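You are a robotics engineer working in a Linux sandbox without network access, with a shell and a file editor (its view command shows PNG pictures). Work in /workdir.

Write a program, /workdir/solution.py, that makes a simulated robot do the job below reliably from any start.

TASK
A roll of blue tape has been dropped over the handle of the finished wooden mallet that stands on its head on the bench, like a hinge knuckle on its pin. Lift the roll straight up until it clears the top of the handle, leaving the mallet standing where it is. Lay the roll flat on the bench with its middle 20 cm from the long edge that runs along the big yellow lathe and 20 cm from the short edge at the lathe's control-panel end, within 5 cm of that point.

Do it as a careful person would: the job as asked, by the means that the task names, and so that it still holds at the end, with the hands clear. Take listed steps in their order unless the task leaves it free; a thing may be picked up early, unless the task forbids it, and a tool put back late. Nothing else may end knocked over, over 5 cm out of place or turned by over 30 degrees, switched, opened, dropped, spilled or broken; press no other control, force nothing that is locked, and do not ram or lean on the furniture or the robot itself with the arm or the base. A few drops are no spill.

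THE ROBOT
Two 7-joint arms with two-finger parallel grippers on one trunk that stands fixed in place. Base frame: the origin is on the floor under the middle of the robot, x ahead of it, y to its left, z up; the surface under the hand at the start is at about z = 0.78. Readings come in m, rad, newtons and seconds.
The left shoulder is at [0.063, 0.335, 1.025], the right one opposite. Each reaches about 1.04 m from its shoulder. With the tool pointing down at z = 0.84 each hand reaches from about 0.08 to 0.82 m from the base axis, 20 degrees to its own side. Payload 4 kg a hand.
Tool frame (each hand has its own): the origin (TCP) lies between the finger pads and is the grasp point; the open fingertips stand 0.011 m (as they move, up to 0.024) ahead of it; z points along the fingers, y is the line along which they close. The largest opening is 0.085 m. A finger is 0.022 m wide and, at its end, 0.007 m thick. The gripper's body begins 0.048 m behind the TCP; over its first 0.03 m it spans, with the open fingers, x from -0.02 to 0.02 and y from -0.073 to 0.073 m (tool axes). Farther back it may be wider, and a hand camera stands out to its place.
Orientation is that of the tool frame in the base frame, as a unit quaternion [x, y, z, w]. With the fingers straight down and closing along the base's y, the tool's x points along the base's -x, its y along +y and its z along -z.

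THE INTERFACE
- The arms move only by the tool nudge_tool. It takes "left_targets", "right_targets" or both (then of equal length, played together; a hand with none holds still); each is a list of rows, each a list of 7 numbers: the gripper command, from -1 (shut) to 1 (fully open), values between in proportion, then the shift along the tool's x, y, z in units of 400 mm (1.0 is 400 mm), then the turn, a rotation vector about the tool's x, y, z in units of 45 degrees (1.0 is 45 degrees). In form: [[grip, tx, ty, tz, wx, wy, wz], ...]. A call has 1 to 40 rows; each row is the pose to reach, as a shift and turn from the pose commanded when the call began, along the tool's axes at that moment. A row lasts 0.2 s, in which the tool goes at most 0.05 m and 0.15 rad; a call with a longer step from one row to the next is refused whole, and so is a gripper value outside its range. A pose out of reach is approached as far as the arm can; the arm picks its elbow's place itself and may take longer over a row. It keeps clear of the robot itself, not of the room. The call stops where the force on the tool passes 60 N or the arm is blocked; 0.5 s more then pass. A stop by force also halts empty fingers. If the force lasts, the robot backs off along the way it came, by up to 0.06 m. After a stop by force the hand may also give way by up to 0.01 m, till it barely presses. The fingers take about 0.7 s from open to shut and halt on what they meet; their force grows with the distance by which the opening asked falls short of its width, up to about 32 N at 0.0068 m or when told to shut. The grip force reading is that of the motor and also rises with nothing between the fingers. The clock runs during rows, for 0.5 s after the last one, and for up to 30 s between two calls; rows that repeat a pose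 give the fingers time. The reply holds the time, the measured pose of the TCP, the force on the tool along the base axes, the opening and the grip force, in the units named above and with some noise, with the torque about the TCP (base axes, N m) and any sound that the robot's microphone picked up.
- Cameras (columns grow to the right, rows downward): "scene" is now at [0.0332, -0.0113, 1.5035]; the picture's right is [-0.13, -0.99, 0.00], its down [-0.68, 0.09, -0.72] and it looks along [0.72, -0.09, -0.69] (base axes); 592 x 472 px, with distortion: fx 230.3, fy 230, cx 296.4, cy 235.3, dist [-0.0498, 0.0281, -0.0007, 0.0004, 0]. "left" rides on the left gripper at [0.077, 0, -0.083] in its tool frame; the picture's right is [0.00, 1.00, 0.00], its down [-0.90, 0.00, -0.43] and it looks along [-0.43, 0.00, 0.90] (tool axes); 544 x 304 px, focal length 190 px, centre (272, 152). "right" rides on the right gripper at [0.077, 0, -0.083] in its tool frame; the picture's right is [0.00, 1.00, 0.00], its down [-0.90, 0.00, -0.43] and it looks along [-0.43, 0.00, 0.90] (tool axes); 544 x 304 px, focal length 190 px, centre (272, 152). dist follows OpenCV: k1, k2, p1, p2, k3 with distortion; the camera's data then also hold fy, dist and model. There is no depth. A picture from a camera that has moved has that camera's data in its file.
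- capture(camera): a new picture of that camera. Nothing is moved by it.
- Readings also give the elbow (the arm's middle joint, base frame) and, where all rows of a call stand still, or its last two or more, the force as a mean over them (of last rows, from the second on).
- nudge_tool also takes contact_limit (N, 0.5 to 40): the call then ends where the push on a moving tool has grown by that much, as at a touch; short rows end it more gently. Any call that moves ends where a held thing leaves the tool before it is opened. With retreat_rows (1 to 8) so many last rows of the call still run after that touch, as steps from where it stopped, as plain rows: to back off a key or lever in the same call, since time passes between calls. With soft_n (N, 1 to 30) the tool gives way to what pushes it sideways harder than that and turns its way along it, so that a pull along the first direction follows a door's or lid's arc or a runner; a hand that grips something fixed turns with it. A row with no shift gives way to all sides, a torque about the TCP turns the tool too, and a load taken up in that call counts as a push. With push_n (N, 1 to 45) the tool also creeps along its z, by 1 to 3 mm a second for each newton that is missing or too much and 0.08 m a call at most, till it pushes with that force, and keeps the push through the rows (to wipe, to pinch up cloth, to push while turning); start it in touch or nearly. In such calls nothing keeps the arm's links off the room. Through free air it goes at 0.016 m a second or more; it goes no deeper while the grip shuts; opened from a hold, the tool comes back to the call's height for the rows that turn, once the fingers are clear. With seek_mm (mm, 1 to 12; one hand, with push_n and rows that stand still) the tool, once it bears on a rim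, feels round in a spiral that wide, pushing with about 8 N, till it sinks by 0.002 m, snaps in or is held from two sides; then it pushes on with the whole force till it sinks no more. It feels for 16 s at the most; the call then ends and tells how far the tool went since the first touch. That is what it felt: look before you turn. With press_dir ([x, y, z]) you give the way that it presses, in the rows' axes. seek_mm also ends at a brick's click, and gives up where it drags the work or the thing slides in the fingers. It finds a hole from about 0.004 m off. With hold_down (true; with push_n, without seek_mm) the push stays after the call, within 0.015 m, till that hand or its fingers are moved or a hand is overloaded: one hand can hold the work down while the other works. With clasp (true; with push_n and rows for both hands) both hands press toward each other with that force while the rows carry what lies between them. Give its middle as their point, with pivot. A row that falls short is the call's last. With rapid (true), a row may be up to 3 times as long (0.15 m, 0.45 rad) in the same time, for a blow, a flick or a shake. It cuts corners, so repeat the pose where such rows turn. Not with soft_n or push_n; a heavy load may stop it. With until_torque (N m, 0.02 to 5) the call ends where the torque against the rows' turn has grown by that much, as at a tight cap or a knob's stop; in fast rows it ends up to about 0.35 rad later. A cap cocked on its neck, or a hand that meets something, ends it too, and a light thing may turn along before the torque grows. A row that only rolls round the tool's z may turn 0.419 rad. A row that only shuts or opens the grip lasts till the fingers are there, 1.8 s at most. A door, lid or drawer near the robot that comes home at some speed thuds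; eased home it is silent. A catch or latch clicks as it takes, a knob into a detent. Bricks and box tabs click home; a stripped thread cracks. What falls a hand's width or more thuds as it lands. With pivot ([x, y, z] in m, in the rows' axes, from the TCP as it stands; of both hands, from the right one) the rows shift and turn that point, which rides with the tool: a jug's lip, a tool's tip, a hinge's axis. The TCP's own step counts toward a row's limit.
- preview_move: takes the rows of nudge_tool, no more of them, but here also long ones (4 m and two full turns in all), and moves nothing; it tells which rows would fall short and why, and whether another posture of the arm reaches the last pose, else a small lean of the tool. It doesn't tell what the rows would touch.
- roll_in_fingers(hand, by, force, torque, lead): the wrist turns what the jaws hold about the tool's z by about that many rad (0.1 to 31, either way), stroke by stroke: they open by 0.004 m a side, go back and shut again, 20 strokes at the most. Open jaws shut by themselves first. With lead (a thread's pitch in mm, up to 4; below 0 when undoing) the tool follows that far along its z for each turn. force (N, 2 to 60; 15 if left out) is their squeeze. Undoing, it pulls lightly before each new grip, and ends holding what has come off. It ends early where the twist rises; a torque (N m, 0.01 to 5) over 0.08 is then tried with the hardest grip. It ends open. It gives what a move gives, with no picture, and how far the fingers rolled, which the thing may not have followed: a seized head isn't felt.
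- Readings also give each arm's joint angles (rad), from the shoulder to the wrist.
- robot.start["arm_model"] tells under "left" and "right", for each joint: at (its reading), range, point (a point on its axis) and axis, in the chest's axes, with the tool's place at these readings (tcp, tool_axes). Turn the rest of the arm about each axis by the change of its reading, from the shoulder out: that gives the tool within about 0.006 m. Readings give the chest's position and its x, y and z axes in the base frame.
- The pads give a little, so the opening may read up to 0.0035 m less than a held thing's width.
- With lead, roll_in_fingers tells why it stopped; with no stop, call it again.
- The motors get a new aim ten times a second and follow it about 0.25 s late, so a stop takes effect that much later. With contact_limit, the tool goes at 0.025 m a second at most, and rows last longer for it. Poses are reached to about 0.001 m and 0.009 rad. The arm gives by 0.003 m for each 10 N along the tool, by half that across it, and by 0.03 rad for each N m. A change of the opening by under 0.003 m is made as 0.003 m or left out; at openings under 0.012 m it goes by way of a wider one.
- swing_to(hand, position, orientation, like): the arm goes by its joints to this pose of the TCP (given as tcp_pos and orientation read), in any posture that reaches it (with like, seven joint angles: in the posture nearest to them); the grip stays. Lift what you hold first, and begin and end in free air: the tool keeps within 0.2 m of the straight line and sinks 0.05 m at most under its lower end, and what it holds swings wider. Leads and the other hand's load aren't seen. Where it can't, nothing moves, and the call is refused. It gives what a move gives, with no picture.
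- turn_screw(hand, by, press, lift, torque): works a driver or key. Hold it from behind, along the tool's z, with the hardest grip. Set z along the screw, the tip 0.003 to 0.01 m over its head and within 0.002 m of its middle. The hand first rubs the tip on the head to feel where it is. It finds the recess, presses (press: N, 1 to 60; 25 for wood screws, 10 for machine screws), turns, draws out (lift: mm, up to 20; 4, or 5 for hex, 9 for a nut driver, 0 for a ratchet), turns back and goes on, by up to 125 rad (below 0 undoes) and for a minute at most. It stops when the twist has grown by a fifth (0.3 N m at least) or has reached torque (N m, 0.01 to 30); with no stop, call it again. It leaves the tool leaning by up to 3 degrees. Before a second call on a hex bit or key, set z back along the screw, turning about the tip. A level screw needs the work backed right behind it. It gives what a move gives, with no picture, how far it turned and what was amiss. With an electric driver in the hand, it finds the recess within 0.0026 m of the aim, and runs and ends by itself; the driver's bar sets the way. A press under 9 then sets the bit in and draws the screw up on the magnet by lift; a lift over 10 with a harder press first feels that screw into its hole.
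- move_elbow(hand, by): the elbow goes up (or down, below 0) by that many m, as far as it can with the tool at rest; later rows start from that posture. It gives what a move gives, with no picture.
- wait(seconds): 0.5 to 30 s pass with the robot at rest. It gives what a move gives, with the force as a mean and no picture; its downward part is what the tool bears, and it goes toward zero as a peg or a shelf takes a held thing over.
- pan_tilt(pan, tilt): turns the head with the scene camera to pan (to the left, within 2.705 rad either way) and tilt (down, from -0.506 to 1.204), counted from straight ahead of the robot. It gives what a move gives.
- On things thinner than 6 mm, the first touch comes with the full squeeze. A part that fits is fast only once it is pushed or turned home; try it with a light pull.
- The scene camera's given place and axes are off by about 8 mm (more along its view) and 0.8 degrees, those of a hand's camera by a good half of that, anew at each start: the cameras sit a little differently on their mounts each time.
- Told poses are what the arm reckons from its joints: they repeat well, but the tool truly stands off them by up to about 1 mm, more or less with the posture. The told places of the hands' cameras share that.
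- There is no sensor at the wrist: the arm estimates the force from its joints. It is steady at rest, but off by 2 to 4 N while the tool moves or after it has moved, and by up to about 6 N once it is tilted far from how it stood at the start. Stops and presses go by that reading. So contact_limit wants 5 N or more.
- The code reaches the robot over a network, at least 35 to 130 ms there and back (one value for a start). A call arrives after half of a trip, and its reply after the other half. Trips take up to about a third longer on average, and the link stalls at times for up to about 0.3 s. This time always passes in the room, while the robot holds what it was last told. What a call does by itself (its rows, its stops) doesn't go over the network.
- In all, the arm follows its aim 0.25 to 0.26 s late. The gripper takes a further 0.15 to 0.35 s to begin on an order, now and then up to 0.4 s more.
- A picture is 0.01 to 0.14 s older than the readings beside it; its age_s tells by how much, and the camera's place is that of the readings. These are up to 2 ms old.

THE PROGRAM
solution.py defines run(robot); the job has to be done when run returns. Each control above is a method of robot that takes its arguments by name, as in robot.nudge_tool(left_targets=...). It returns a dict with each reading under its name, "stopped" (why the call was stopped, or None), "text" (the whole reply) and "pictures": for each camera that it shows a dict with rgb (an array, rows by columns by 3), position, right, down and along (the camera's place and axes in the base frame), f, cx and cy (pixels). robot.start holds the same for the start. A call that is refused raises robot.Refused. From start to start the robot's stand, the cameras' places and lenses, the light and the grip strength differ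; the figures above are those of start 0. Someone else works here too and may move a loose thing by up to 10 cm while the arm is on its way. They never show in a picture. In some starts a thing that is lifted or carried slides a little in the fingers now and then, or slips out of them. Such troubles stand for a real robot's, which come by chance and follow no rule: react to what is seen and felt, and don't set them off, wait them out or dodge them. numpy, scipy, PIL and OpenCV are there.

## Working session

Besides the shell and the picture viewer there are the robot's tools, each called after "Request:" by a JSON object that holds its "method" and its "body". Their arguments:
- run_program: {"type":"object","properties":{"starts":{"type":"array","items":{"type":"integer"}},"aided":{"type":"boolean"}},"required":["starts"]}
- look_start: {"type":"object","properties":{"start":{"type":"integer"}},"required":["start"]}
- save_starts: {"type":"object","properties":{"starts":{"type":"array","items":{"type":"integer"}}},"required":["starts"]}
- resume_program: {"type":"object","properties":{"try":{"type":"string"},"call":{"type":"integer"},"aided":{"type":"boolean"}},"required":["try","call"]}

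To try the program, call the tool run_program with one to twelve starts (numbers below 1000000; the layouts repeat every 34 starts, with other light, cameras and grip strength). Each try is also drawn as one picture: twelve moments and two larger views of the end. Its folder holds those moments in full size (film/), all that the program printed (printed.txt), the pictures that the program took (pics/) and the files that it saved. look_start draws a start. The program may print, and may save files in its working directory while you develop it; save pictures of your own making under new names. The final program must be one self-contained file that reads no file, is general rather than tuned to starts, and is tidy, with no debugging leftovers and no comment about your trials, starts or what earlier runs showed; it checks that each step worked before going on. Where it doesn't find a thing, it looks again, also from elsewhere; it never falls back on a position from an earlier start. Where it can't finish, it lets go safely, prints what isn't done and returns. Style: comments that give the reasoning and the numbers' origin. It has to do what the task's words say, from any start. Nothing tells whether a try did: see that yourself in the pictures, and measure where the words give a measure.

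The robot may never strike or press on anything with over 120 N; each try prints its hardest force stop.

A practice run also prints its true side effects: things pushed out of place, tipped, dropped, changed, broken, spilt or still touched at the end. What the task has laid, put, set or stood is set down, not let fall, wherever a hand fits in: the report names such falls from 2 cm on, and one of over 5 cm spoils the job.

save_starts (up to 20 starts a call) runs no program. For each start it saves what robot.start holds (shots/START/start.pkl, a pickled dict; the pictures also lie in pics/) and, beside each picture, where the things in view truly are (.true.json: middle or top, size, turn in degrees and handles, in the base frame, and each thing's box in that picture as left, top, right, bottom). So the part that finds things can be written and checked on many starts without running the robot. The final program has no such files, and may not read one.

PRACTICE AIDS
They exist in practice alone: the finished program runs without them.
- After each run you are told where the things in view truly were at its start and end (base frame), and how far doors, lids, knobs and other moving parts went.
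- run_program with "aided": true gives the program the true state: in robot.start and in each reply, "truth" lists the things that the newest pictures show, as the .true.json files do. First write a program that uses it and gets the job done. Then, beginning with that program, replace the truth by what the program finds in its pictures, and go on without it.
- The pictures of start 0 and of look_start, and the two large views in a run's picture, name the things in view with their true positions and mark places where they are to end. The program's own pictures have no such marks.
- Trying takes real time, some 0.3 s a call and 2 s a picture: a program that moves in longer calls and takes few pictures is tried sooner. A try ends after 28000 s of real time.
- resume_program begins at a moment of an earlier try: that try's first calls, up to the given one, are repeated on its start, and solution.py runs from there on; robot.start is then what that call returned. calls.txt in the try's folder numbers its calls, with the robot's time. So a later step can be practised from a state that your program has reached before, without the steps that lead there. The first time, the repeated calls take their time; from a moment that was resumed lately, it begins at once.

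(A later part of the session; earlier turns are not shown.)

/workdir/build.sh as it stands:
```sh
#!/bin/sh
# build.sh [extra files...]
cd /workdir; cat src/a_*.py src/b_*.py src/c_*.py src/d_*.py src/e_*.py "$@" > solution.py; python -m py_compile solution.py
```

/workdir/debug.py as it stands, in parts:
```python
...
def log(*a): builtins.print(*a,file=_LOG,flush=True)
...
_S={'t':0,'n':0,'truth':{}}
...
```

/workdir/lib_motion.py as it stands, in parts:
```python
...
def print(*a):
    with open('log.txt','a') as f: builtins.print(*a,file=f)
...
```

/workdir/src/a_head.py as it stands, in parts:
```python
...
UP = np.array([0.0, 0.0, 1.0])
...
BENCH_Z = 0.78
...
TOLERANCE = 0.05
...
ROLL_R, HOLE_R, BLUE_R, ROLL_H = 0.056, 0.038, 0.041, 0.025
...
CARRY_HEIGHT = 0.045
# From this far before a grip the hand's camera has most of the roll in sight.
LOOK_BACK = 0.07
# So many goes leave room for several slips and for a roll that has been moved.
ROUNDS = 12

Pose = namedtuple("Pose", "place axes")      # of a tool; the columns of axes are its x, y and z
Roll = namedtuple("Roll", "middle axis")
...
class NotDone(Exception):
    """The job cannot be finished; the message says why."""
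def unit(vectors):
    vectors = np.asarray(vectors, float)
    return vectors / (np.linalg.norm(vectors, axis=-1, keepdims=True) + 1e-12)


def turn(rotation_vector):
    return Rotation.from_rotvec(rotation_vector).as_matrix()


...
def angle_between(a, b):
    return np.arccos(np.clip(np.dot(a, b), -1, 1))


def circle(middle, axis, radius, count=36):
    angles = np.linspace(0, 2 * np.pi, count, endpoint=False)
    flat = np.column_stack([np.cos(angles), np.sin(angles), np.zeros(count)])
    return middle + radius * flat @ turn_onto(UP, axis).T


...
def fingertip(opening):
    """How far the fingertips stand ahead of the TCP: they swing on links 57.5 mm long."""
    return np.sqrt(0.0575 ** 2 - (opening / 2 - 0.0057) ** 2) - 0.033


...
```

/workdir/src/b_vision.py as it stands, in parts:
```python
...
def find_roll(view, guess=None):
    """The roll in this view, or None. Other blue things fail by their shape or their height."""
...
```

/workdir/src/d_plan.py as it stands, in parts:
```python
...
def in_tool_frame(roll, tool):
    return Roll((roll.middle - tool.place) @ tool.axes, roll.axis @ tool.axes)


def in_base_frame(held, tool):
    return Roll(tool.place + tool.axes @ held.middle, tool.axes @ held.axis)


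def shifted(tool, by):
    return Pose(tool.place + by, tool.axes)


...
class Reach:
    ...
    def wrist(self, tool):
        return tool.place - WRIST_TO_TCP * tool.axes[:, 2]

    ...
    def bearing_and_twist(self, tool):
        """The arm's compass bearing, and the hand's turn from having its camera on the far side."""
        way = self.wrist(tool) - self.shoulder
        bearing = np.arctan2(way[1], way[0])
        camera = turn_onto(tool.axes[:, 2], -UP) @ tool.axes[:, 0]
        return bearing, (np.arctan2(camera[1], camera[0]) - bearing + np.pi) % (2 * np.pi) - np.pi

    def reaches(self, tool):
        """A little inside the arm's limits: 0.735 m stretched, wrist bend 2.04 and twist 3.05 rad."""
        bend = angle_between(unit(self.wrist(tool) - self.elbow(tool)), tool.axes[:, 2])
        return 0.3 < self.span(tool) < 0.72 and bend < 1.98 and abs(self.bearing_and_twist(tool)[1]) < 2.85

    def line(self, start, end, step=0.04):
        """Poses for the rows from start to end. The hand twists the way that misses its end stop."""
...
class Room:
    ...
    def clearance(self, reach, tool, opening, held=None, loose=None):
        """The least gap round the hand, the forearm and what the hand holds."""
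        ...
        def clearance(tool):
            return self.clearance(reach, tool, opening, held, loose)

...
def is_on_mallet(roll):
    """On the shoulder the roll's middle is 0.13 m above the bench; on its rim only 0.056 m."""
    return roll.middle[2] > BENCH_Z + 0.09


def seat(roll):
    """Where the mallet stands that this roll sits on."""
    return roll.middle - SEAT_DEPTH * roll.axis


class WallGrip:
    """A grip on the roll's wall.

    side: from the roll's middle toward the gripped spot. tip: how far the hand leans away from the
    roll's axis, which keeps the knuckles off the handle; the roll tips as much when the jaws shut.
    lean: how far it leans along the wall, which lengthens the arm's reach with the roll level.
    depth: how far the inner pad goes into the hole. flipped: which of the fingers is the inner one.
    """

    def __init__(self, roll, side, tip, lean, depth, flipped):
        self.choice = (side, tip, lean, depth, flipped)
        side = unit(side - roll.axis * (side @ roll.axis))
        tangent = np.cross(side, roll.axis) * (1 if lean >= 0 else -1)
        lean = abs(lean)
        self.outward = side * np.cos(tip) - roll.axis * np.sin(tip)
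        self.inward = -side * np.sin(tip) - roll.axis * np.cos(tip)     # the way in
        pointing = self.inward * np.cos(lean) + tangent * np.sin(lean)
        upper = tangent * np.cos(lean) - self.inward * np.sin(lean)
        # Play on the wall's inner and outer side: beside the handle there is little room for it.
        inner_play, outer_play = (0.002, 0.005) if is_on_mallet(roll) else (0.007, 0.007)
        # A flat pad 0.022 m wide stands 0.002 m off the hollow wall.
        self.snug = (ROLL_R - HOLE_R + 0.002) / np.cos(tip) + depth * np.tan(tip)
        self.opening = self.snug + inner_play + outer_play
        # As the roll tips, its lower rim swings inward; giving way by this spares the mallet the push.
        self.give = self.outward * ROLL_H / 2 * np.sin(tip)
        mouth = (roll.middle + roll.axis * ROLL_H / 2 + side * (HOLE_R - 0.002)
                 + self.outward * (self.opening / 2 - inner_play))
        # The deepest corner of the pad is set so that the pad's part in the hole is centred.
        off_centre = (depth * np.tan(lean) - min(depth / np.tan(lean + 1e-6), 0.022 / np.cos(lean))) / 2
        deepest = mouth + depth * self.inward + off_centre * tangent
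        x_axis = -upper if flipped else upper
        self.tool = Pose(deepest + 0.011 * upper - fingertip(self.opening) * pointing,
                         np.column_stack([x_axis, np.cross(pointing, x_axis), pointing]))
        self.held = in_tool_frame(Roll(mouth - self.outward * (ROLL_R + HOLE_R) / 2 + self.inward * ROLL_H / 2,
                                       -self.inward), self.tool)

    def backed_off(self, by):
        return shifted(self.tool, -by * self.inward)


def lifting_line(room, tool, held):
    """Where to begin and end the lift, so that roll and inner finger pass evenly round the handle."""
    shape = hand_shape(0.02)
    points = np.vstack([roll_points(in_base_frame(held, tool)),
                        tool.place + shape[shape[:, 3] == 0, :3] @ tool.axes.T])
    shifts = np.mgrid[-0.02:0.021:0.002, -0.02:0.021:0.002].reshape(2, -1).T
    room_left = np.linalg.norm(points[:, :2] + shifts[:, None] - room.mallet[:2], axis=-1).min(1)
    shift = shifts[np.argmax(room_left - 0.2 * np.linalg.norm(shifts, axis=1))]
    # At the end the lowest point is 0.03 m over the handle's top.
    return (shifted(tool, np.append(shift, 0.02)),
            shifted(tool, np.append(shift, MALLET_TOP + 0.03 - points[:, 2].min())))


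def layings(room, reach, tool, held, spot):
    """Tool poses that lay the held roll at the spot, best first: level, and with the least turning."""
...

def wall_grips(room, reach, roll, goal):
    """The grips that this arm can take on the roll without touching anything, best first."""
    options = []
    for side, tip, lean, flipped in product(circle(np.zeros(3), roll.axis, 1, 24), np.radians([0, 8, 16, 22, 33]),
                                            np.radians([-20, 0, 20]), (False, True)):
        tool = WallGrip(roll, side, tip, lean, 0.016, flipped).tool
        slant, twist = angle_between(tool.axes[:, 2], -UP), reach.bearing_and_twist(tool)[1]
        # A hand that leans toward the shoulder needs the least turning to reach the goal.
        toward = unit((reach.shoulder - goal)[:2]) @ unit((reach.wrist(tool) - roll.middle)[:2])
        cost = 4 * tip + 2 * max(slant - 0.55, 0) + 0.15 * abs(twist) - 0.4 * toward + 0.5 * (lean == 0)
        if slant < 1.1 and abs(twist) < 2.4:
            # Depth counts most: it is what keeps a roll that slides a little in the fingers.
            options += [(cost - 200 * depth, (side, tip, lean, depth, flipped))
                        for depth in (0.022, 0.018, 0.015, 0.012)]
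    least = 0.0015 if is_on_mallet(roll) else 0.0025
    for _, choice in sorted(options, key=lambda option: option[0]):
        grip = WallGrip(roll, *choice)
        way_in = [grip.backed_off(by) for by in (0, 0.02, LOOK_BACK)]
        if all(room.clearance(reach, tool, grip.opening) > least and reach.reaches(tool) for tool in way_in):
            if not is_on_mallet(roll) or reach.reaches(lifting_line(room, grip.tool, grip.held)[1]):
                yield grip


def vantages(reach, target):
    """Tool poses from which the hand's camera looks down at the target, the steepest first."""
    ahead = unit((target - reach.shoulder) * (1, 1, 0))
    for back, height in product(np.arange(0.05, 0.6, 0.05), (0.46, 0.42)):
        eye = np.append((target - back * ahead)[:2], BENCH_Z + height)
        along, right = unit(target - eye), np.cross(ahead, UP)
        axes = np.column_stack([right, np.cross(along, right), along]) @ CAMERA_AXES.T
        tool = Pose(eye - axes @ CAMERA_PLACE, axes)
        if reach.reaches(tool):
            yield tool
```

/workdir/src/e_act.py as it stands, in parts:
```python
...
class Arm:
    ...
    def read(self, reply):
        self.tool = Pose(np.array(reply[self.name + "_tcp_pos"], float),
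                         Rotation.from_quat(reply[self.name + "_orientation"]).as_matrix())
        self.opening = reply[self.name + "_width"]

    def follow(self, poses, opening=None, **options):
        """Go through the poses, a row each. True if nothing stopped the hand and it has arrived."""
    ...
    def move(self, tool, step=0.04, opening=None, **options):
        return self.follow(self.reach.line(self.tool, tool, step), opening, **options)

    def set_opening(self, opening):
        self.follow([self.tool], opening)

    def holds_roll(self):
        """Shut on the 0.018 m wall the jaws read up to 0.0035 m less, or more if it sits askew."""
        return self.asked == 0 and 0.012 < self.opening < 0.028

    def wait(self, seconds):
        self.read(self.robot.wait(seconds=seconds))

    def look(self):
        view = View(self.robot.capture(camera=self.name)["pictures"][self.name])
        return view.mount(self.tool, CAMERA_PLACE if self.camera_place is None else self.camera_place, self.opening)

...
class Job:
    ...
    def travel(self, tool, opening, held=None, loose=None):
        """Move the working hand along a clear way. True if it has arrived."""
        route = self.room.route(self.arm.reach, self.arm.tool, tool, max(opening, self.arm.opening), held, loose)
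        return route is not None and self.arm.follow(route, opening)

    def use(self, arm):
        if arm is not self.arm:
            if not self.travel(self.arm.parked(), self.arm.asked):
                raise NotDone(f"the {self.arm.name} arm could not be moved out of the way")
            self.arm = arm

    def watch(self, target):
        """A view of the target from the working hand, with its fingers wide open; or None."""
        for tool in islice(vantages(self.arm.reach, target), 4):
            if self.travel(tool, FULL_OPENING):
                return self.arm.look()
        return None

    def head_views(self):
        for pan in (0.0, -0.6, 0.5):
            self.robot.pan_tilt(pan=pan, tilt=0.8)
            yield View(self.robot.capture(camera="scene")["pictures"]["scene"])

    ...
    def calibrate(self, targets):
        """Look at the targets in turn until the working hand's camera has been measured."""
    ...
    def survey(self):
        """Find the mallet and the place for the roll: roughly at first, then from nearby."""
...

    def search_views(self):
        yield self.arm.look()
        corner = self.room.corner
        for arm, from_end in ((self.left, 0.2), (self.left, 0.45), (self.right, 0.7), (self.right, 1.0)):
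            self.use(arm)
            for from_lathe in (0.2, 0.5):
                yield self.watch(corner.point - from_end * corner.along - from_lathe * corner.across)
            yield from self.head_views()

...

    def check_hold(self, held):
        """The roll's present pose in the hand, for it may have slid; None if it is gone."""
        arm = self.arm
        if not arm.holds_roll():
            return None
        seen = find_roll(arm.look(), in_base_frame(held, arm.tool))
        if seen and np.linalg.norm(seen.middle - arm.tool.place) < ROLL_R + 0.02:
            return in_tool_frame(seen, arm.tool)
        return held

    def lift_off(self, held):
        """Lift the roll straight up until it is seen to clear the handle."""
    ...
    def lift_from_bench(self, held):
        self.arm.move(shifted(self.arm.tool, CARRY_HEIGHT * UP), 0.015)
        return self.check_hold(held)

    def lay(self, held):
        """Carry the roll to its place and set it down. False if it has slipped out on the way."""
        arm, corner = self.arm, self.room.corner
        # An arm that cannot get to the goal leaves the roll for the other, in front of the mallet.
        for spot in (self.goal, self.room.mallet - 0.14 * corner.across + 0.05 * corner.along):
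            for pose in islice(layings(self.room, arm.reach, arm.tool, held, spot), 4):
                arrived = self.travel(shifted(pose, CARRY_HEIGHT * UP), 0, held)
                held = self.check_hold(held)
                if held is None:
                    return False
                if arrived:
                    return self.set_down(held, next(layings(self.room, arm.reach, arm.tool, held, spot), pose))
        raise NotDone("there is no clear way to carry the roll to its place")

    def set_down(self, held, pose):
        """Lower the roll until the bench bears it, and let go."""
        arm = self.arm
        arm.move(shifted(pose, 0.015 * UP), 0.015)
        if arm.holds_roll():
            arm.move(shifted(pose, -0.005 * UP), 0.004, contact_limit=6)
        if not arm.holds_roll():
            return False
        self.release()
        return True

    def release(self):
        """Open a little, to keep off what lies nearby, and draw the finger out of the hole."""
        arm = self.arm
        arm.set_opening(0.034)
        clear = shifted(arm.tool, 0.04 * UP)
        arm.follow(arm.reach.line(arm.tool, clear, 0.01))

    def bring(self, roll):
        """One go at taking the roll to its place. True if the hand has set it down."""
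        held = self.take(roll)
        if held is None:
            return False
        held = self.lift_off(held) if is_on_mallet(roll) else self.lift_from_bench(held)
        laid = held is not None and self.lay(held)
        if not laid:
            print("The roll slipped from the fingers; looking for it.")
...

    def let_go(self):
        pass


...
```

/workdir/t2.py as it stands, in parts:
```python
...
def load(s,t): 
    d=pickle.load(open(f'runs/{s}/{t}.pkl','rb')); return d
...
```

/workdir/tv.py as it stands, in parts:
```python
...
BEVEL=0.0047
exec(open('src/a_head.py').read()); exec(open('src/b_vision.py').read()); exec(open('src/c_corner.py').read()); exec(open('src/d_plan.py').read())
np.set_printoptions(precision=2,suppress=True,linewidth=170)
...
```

```bash
cd /workdir; python - <<'E'
import pickle
d=pickle.load(open('runs/007_start3/near.pkl','rb')); print(d['read']['taken'], d['last']['time_s']); print(d['last']['text'][:600])
s=open('src/a_head.py').read()
s=s.replace("    return Rotation.from_rotvec(rotation_vector).as_matrix()","    return cv2.Rodrigues(np.array(rotation_vector, float))[0]")
s=s.replace("ROUNDS = 12","ROUNDS = 16")
open('src/a_head.py','w').write(s)

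s=open('src/d_plan.py').read()
a=s.index("class WallGrip:"); b=s.index("def lifting_line")
s=s[:a]+'''class WallGrip:
    """A grip on the roll's wall.

    side: from the roll's middle toward the gripped spot. tip: how far the hand leans away from the
    roll's axis, which keeps the knuckles off the handle; the roll tips as much when the jaws shut.
    lean: how far it leans along the wall, which lengthens the arm's reach with the roll level.
    depth: how far the inner pad goes into the hole. flipped: which of the fingers is the inner one.
    """

    def __init__(self, roll, side, tip, lean, depth, flipped, creeping=False):
        self.choice, self.depth = (side, tip, lean, depth, flipped), depth
        side = unit(side - roll.axis * (side @ roll.axis))
        tangent = np.cross(side, roll.axis) * (1 if lean >= 0 else -1)
        lean = abs(lean)
        outward = side * np.cos(tip) - roll.axis * np.sin(tip)
        self.inward = -side * np.sin(tip) - roll.axis * np.cos(tip)     # the way in
        pointing = self.inward * np.cos(lean) + tangent * np.sin(lean)
        upper = tangent * np.cos(lean) - self.inward * np.sin(lean)
        # The jaws' play on either side of the wall. Beside the handle there is little room for it,
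        # while a roll that is on the move needs what it covers in a second.
        self.play = 0.002 if is_on_mallet(roll) else 0.018 if creeping else 0.007
        # A flat pad 0.022 m wide stands 0.002 m off the hollow wall.
        self.snug = (ROLL_R - HOLE_R + 0.002) / np.cos(tip) + depth * np.tan(tip)
        self.opening = self.snug + self.play + max(self.play, 0.005)
        # As the roll tips, its lower rim swings inward; giving way by this spares the mallet the push.
        self.give = outward * ROLL_H / 2 * np.sin(tip)
        mouth = (roll.middle + roll.axis * ROLL_H / 2 + side * (HOLE_R - 0.002)
                 + outward * (self.opening / 2 - self.play))
        # The deepest corner of the pad is set so that the pad's part in the hole is centred.
        off_centre = (depth * np.tan(lean) - min(depth / np.tan(lean + 1e-6), 0.022 / np.cos(lean))) / 2
        deepest = mouth + depth * self.inward + off_centre * tangent
        x_axis = -upper if flipped else upper
        self.tool = Pose(deepest + 0.011 * upper - fingertip(self.opening) * pointing,
                         np.column_stack([x_axis, np.cross(pointing, x_axis), pointing]))
        self.held = in_tool_frame(Roll(mouth - outward * (ROLL_R + HOLE_R) / 2 + self.inward * ROLL_H / 2,
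                                       -self.inward), self.tool)

    def before(self, distance):
        """The pose on the way in at which the fingertip is still this far from the roll."""
        return shifted(self.tool, -(self.depth + distance) * self.inward)

    def is_feasible(self, room, reach, gap):
        return all(room.clearance(reach, tool, self.opening) > gap and reach.reaches(tool)
                   for tool in (self.tool, self.before(0), self.before(LOOK_BACK)))


'''+s[b:]
a=s.index("def wall_grips"); b=s.index("def vantages")
s=s[:a]+'''def wall_grips(room, reach, roll, goal):
    """The grips that this arm can take on the roll without touching anything, best first."""
    # Depth counts most, for it keeps a roll that slides a little; then, that the jaws sit square.
    kinds = sorted(product((0.022, 0.018, 0.015, 0.012), np.radians([0, 8, 16, 22, 33])),
                   key=lambda kind: 0.02 * kind[1] - kind[0])
    for depth, tip in kinds:
        options = []
        for side, lean, flipped in product(circle(np.zeros(3), roll.axis, 1, 18), np.radians([-20, 20]),
                                           (False, True)):
            grip = WallGrip(roll, side, tip, lean, depth, flipped)
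            slant, twist = angle_between(grip.tool.axes[:, 2], -UP), reach.bearing_and_twist(grip.tool)[1]
            # A hand that leans toward the shoulder needs the least turning to reach the goal.
            toward = unit((reach.shoulder - goal)[:2]) @ unit((reach.wrist(grip.tool) - roll.middle)[:2])
            if slant < 1.1 and abs(twist) < 2.4:
                options.append((2 * max(slant - 0.55, 0) + 0.15 * abs(twist) - 0.4 * toward, grip))
        for _, grip in sorted(options, key=lambda option: option[0]):
            if grip.is_feasible(room, reach, 0.0015):
                if not is_on_mallet(roll) or reach.reaches(lifting_line(room, grip.tool, grip.held)[1]):
                    yield grip


'''+s[b:]
open('src/d_plan.py','w').write(s)
s=open('src/a_head.py').read()
s=s.replace("# From this far before a grip the hand's camera has most of the roll in sight.\nLOOK_BACK = 0.07","# With the fingertips this far before it, the hand's camera has most of the roll in sight.\nLOOK_BACK = 0.05")
open('src/a_head.py','w').write(s)

s=open('src/e_act.py').read()
s=s.replace('''        self.opening = reply[self.name + "_width"]
''','''        self.opening, self.time = reply[self.name + "_width"], reply["time_s"]
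''')
a=s.index("    def search_views(self):"); b=s.index("    def check_hold")
s=s[:a]+'''    def search_views(self, last_place):
        yield self.arm.look()
        yield self.watch(last_place)
        corner = self.room.corner
        for arm, from_end in ((self.left, 0.2), (self.left, 0.45), (self.right, 0.7), (self.right, 1.0)):
            self.use(arm)
            for from_lathe in (0.2, 0.5):
                yield self.watch(corner.point - from_end * corner.along - from_lathe * corner.across)
            yield from self.head_views()

    def locate(self, last_place):
        """Where the roll is now, seen from nearby if the working hand can get there."""
        for view in filter(None, self.search_views(last_place)):
            roll = find_roll(view)
            if roll and np.linalg.norm(roll.middle - view.eye) > 0.5:
                view = self.watch(roll.middle)
                roll = (view and find_roll(view)) or roll
            if roll:
                return roll
        raise NotDone("the roll is nowhere to be seen on the bench")

    # -- handling

    def approach(self, roll):
        """Bring a hand to where it looks at the roll before the best grip that it can get to."""
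        # From afar the roll's tilt is good to about 5 degrees, so a smaller one counts as none.
        if angle_between(roll.axis, UP) < np.radians(7):
            roll = Roll(roll.middle, UP)
        if is_on_mallet(roll):
            self.room.mallet = seat(roll)
        for arm in (self.left, self.right):
            for grip in islice(wall_grips(self.room, arm.reach, roll, self.goal), 5):
                self.use(arm)
                if arm.camera_place is None:
                    self.calibrate([roll.middle] + list(circle(roll.middle, UP, 0.15, 4)))
                if self.travel(grip.before(LOOK_BACK), grip.opening, loose=roll):
                    return grip
        return None

    def close_in(self, roll, grip):
        """Steer the fingers to 0.01 m before the roll by eye. Gives the roll and the grip as last seen.

        The roll may have been moved meanwhile, or creep on shavings that it has trapped. So the hand
        looks after each step and aims ahead by the roll's speed, until it is within its play.
        """
        arm, seen_at = self.arm, None
        for _ in range(6):
            seen = find_roll(arm.look(), roll)
            if (not seen or is_on_mallet(seen) != is_on_mallet(roll)
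                    or np.linalg.norm(seen.middle - roll.middle) > (0.02 if is_on_mallet(roll) else 0.08)
                    or abs(seen.axis @ roll.axis) < np.cos(np.radians(15))):
                break
            speed = (seen.middle - roll.middle) * (1, 1, 0) / (arm.time - seen_at) if seen_at else np.zeros(3)
            creeping = not is_on_mallet(seen) and np.linalg.norm(speed) > 0.003
            roll = Roll(seen.middle, seen.axis * np.sign(seen.axis @ roll.axis))
            if is_on_mallet(roll):
                self.room.mallet = seat(roll)
            # The fingers get into the hole about 1 s after a picture, and a further step takes as long.
            grip, later = (WallGrip(Roll(roll.middle + creeping * seconds * speed, roll.axis), *grip.choice, creeping)
                           for seconds in (1, 2))
            if not later.is_feasible(self.room, arm.reach, -0.001):
                break
            if seen_at and np.linalg.norm(grip.before(0.01).place - arm.tool.place) < grip.play:
                return roll, grip
            seen_at = arm.time
            arm.move(later.before(0.01), 0.02, later.opening)
        return None, None

    def take(self, roll):
        """Grip the roll's wall. Gives the roll's pose in the hand, or None if it has to be tried anew."""
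        grip = self.approach(roll)
        if grip is None:
            self.arm.wait(3)        # it may still be rolling
            return None
        arm = self.arm
        roll, grip = self.close_in(roll, grip)
        if grip is None:
            return None
        # 8 N is well over the force reading's error and tells of a finger that has met the roll's face.
        arm.follow([grip.before(0.01)] + arm.reach.line(grip.before(0.01), grip.tool, 0.005), grip.opening,
                   contact_limit=8)
        if np.linalg.norm(arm.tool.place - grip.tool.place) < 0.005:
            self.shut(grip)
            if arm.holds_roll():
                return grip.held
            arm.set_opening(grip.opening)
        arm.move(grip.before(LOOK_BACK), 0.01)
        return None

    def shut(self, grip):
        arm = self.arm
        if grip.give.any():
            arm.set_opening(grip.snug)
        arm.follow([shifted(arm.tool, grip.give)] * 3, 0)

'''+s[b:]
a=s.index("    def lay(self, held):"); b=s.index("    def let_go")
s=s[:a]+'''    def lay(self, held):
        """Carry the roll to its place and set it down. False if it has slipped out on the way."""
        arm, corner = self.arm, self.room.corner
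        # An arm that cannot get to the goal leaves the roll for the other, in front of the mallet.
        for spot in (self.goal, self.room.mallet - 0.14 * corner.across + 0.05 * corner.along):
            for pose in islice(layings(self.room, arm.reach, arm.tool, held, spot), 4):
                arrived = self.travel(shifted(pose, CARRY_HEIGHT * UP), 0, held)
                held = self.check_hold(held)
                if held is None:
                    return False
                if arrived:
                    return self.set_down(held, spot, pose)
        raise NotDone("there is no clear way to carry the roll to its place")

    def set_down(self, held, spot, pose):
        """Lower the roll until the bench is felt and seen to bear it, and let go."""
        arm = self.arm
        for _ in range(3):
            pose = next(layings(self.room, arm.reach, arm.tool, held, spot), pose)
            if arm.tool.place[2] > pose.place[2] + 0.02:
                arm.move(shifted(pose, 0.015 * UP), 0.015)
            if arm.holds_roll():
                # The aim lies 0.004 m too low, for the errors of sight; 6 N is the touch.
                arm.move(shifted(pose, -0.004 * UP), 0.004, contact_limit=6)
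            held = self.check_hold(held)
            if held is None:
                return False
            if in_base_frame(held, arm.tool).middle[2] < BENCH_Z + ROLL_H / 2 + 0.005:
                break
        self.release()
        return True

    def release(self):
        """Open only a little, to keep off what lies nearby, and draw the finger out of the hole."""
        self.arm.set_opening(0.034)
        self.arm.move(shifted(self.arm.tool, (ROLL_H + LOOK_BACK) * UP), 0.015)

    def bring(self, roll):
        """One go at taking the roll to its place. True if the hand has set it down."""
        held = self.take(roll)
        if held is None:
            return False
        held = self.lift_off(held) if is_on_mallet(roll) else self.lift_from_bench(held)
        if held is not None and self.lay(held):
            return True
        print("The roll has slipped from the fingers; looking for it.")
        self.arm.set_opening(0.034)
        return False

    def lies_in_place(self, roll):
        """Flat on the bench and within the tolerance, less 0.02 m for the errors of sight."""
        return (np.linalg.norm((roll.middle - self.goal)[:2]) < TOLERANCE - 0.02
                and angle_between(roll.axis, UP) < np.radians(8)
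                and roll.middle[2] < BENCH_Z + ROLL_H / 2 + 0.01)

    def stays_in_place(self):
        """Watch the laid roll until it has not stirred for 4 s: on shavings it may creep away."""
        places = []
        for _ in range(12):
            roll = self.locate(self.goal)
            if not self.lies_in_place(roll):
                return False
            places.append(roll.middle[:2])
            if len(places) >= 3 and np.linalg.norm(np.ptp(places[-3:], axis=0)) < 0.0015:
                return True
            self.arm.wait(2)
        return False

    def work(self):
        self.survey()
        place = self.room.mallet
        for _ in range(ROUNDS):
            # A roll that has merely fallen to its place is picked up and laid down all the same.
            if self.bring(self.locate(place)) and self.stays_in_place():
                self.watch(self.goal)
                return
            place = self.arm.tool.place * (1, 1, 0) + BENCH_Z * UP
        raise NotDone("the roll did not come to lie at its place")

'''+s[b:]
open('src/e_act.py','w').write(s)
E
cat > hook1.py <<'E'


def _trial(self,name,lean,tip,depth,mode):
    arm=self.arm
    roll=self.locate(self.room.mallet)
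    if not is_on_mallet(roll): raise NotDone('off')
    side=np.array([np.cos(np.radians(100)),np.sin(np.radians(100)),0])
    grip=WallGrip(Roll(roll.middle,UP),side,np.radians(tip),np.radians(lean),depth,False)
    self.travel(grip.before(LOOK_BACK),grip.opening,loose=roll)
    WallGrip.is_feasible=lambda *a:True
    roll,grip=self.close_in(roll,grip)
    m0=np.array(_S['truth']['fini']['centre']); t0=_S['truth']['mask']['tilt']
    arm.follow(arm.reach.line(arm.tool, grip.tool, 0.005), grip.opening, contact_limit=8)
    short=np.linalg.norm(arm.tool.place-grip.tool.place)
    arm.look(); m1=np.array(_S['truth']['fini']['centre'])
    out=unit(grip.give)
    if mode=='give': arm.set_opening(grip.snug); arm.follow([shifted(arm.tool,grip.give)]*3,0)
    if mode=='direct': arm.follow([arm.tool],0)
    if mode=='directgive': arm.follow([shifted(arm.tool,grip.give+0.002*grip.inward)]*4,0)
    if mode=='deep': arm.set_opening(grip.snug); arm.follow([shifted(arm.tool,grip.give+0.003*grip.inward)]*3,0)
    if mode=='steps':
        arm.set_opening(grip.snug); arm.follow([shifted(arm.tool,grip.give*.5+0.002*grip.inward)]*3,grip.snug-0.0035); arm.follow([shifted(arm.tool,grip.give*.7+0.002*grip.inward)]*3,0)
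    if mode=='ball':
        arm.set_opening(grip.snug+0.002); arm.move(shifted(arm.tool,out*0.011+0.006*grip.inward),0.003); arm.follow([arm.tool],0)
    arm.look(); m2=np.array(_S['truth']['fini']['centre'])
    low,high=lifting_line(self.room,arm.tool,grip.held); arm.move(low,0.01)
    held=self.check_hold(grip.held)
    if held is None: log('@@',name,'lost'); arm.set_opening(.034); arm.move(shifted(arm.tool,0.05*UP)); return
    n=held.axis*np.sign(-held.axis[2]); d=ROLL_H/2-(np.array([0,0,fingertip(arm.opening)])-held.middle)@n
    log('@@',name,lean,tip,depth,mode,'tilt0',t0,'short %.1f'%(short*1e3),'mallet in',(m1-m0)*1e3,'shut',(m2-m1)*1e3,'depth %.1f mis %.1f w %.1f'%(d*1e3,np.degrees(np.arcsin(n[1])),arm.opening*1e3))
    # put back near the centre
    arm.move(shifted(grip.tool,0.004*UP+0.002*out),0.005); arm.set_opening(0.026); arm.move(shifted(grip.tool,0.002*UP-0.003*out),0.003,0.03); arm.move(grip.before(LOOK_BACK),0.015)
def _work(self):
    self.survey()
    for a in TRIALS: _trial(self,*a)
Job.work=_work
TRIALS=[('a',20,22,.015,'give'),('b',20,22,.018,'give'),('c',20,22,.017,'direct'),('d',20,22,.017,'directgive'),('e',20,22,.017,'deep'),('f',20,22,.017,'steps'),('g',20,22,.017,'ball'),('h',10,24,.017,'deep'),('i',0,26,.017,'deep'),('j',30,18,.018,'deep')]
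E
./build.sh debug.py hook1.py
```

```text
 11.0
time_s: 11.0
left_tcp_pos: [0.4969, -0.0082, 0.9581]
left_orientation: [-0.606, 0.705, -0.341, -0.14]
left_wrist_force: [-0.6, 0.3, 1.7]
left_wrist_torque: [0.23, -0.14, 0.07]
left_width: 0.0337
left_finger_force: 0.0
left_joint angles: [0.073, 0.461, -0.38, 1.93, -1.014, 0.464, 2.206]
left_elbow: [0.2448, 0.3219, 1.4029]
right_tcp_pos: [0.3304, -0.3801, 1.15]
right_orientation: [0.0, 1.0, 0.0, 0.0]
right_wrist_force: [-0.2, -0.8, 1.7]
right_wrist_torque: [-0.04, 0.12, 0.03]
right_width: 0.0851
right_finger_force: 0.0
right_joint angles: [1.019, -0.234, 0.935, 1.635, 0.187, 1.644, 3.058]
right
```

Request:
{"method": "run_program", "body": {"starts": [2,6], "aided": true}}

```text
start 2: the program ran to its end; ended at 178 s after 170 calls; force stops 0; side effects: finished mallet was pushed out of place; finished mallet was to be left alone; picture: runs/011_start2/film.png
truly, at the start (base frame, m): masking tape middle [0.53, -0.02, 0.91], turned -90.0 degrees; turning bench top [0.71, -0.395, 0.78], turned -90.0 degrees; finished carving mallet middle [0.53, -0.02, 0.92], turned -90.0 degrees
truly, at the end (base frame, m): masking tape middle [0.519, -0.093, 0.906], turned -104.0 degrees; turning bench top [0.71, -0.395, 0.78], turned -90.0 degrees; finished carving mallet middle [0.519, -0.107, 0.92], turned -113.0 degrees; centre punch middle [0.517, -0.278, 0.786], turned -86.0 degrees; left bench drawer middle [0.438, -0.128, 0.651], slid to 0.0 (shut 0.0, open 0.34); caliper leg middle [0.596, -0.262, 0.784], turned to 0.0 degrees (shut 0.0, open 45.0); outside calipers middle [0.645, -0.286, 0.781], turned -90.0 degrees; coarse sanding block middle [0.53, -0.49, 0.795], turned -94.0 degrees
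truly, parts that move: tool rest lock lever turns from 0 (shut) to 90 (open) degrees: 0 at the start, 0 to 0 on the way, 0 at the end; tool rest turns from -25 (shut) to 25 (open) degrees: 0 at the start, 0 to 0 on the way, 0 at the end; tool rest post slides from -24 (shut) to 25 (open) mm: -0 at the start, -0 to -0 on the way, -0 at the end; direction knob turns from -30 (shut) to 30 (open) degrees: -30 at the start, -30 to -30 on the way, -30 at the end; stop button slides from 0 (shut) to 4 (open) mm: -0 at the start, -0 to -0 on the way, -0 at the end; banjo lock lever turns from 0 (shut) to 50 (open) degrees: -0 at the start, -0 to -0 on the way, -0 at the end; caliper leg turns from 0 (shut) to 45 (open) degrees: 0 at the start, 0 to 0 on the way, 0 at the end; left bench drawer slides from 0 (shut) to 340 (open) mm: 0 at the start, 0 to 0 on the way, 0 at the end
The roll lies flat at its place.

start 6: the program ran to its end; ended at 189 s after 169 calls; force stops 0; side effects: finished mallet was pushed out of place; finished mallet was to be left alone; picture: runs/011_start6/film.png
truly, at the start (base frame, m): masking tape middle [0.53, -0.02, 0.91], turned -90.0 degrees; turning bench top [0.71, -0.395, 0.78], turned -90.0 degrees; finished carving mallet middle [0.53, -0.02, 0.92], turned -90.0 degrees
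truly, at the end (base frame, m): masking tape middle [0.605, -0.144, 0.909], turned -112.0 degrees; turning bench top [0.71, -0.395, 0.78], turned -90.0 degrees; finished carving mallet middle [0.611, -0.151, 0.92], turned -118.0 degrees; caliper leg middle [0.597, -0.269, 0.784], turned to 0.0 degrees (shut 0.0, open 45.0); centre punch middle [0.517, -0.278, 0.786], turned -86.0 degrees; outside calipers middle [0.646, -0.294, 0.781], turned -90.0 degrees; left bench drawer middle [0.438, -0.128, 0.651], slid to 0.0 (shut 0.0, open 0.34); roughing gouge middle [0.876, -0.18, 0.799], turned 91.0 degrees; tool rest lock lever middle [0.984, -0.05, 0.981], turned to 0.0 degrees (shut 0.0, open 90.0); banjo lock lever middle [0.973, -0.14, 0.895], turned to -0.0 degrees (shut 0.0, open 50.0); coarse sanding block middle [0.53, -0.49, 0.795], turned -94.0 degrees
truly, parts that move: tool rest lock lever turns from 0 (shut) to 90 (open) degrees: 0 at the start, 0 to 0 on the way, 0 at the end; tool rest turns from -25 (shut) to 25 (open) degrees: 0 at the start, 0 to 0 on the way, 0 at the end; tool rest post slides from -24 (shut) to 25 (open) mm: -0 at the start, -0 to -0 on the way, -0 at the end; direction knob turns from -30 (shut) to 30 (open) degrees: -30 at the start, -30 to -30 on the way, -30 at the end; stop button slides from 0 (shut) to 4 (open) mm: -0 at the start, -0 to -0 on the way, -0 at the end; banjo lock lever turns from 0 (shut) to 50 (open) degrees: -0 at the start, -0 to -0 on the way, -0 at the end; start button slides from 0 (shut) to 4 (open) mm: -0 at the start, -0 to -0 on the way, -0 at the end; belt cover hand nut turns from 0 (shut) to 360 (open) degrees: 0 at the start, 0 to 0 on the way, 0 at the end
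The roll lies flat at its place.
```

```bash
cd /workdir; grep -h "@@" runs/011_start*/log.txt
```

```text
@@ a 20 22 0.015 give tilt0 0 short 0.7 mallet in [0. 0. 0.] shut [0. 0. 0.] depth 12.6 mis 9.3 w 18.7
@@ b 20 22 0.018 give tilt0 5 short 2.0 mallet in [0. 0. 0.] shut [ 1. -2.  1.] depth 13.2 mis 4.9 w 18.0
@@ c 20 22 0.017 direct tilt0 12 short 1.9 mallet in [0. 0. 0.] shut [ 1. -3.  1.] depth 13.9 mis 8.5 w 18.7
@@ d 20 22 0.017 directgive tilt0 27 short 2.3 mallet in [ 0. -1.  0.] shut [-1.  1.  1.] depth 15.5 mis 20.2 w 23.2
@@ e 20 22 0.017 deep tilt0 25 short 1.7 mallet in [0. 0. 0.] shut [-1.  1.  1.] depth 15.4 mis 19.9 w 23.2
@@ f 20 22 0.017 steps tilt0 26 short 1.9 mallet in [0. 0. 0.] shut [0. 0. 0.] depth 15.5 mis 20.2 w 23.2
@@ g 20 22 0.017 ball tilt0 25 short 1.4 mallet in [0. 0. 0.] shut [0. 0. 1.] depth 16.3 mis 20.0 w 23.2
@@ h 10 24 0.017 deep tilt0 26 short 1.6 mallet in [ 0. -1.  0.] shut [0. 1. 1.] depth 18.8 mis 20.9 w 23.2
@@ i 0 26 0.017 deep tilt0 26 short 2.8 mallet in [0. 0. 1.] shut [0. 0. 0.] depth 19.6 mis 22.9 w 23.9
@@ j 30 18 0.018 deep tilt0 26 short 4.0 mallet in [ 0. -1.  0.] shut [-1.  2.  1.] depth 13.0 mis 14.7 w 23.2
@@ a 20 22 0.015 give tilt0 0 short 0.4 mallet in [0. 0. 0.] shut [0. 0. 1.] depth 12.6 mis 8.4 w 18.9
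@@ b 20 22 0.018 give tilt0 13 short 4.1 mallet in [0. 0. 0.] shut [0. 0. 0.] depth 12.2 mis 8.8 w 18.9
@@ c 20 22 0.017 direct tilt0 26 short 4.6 mallet in [0. 0. 0.] shut [-8. -1.  2.] depth 10.5 mis 8.7 w 19.2
@@ d 20 22 0.017 directgive tilt0 26 short 3.6 mallet in [ 0. -1.  0.] shut [-4.  3.  2.] depth 11.3 mis 11.6 w 19.6
@@ e 20 22 0.017 deep tilt0 26 short 3.6 mallet in [ 1. -1.  0.] shut [-4.  4.  2.] depth 12.3 mis 16.9 w 21.7
@@ f 20 22 0.017 steps tilt0 25 short 2.3 mallet in [0. 0. 1.] shut [-1.  0.  0.] depth 12.8 mis 11.7 w 19.9
@@ g 20 22 0.017 ball tilt0 26 short 2.4 mallet in [ 0. -1.  0.] shut [-1.  2.  1.] depth 13.6 mis 17.1 w 21.7
@@ h 10 24 0.017 deep tilt0 26 short 2.1 mallet in [ 1. -3.  0.] shut [0. 2. 1.] depth 15.6 mis 16.8 w 23.1
@@ i lost
@@ j 30 18 0.018 deep tilt0 7 short 3.9 mallet in [0. 0. 0.] shut [ 3. -4.  1.] depth 12.1 mis 1.3 w 20.3
```

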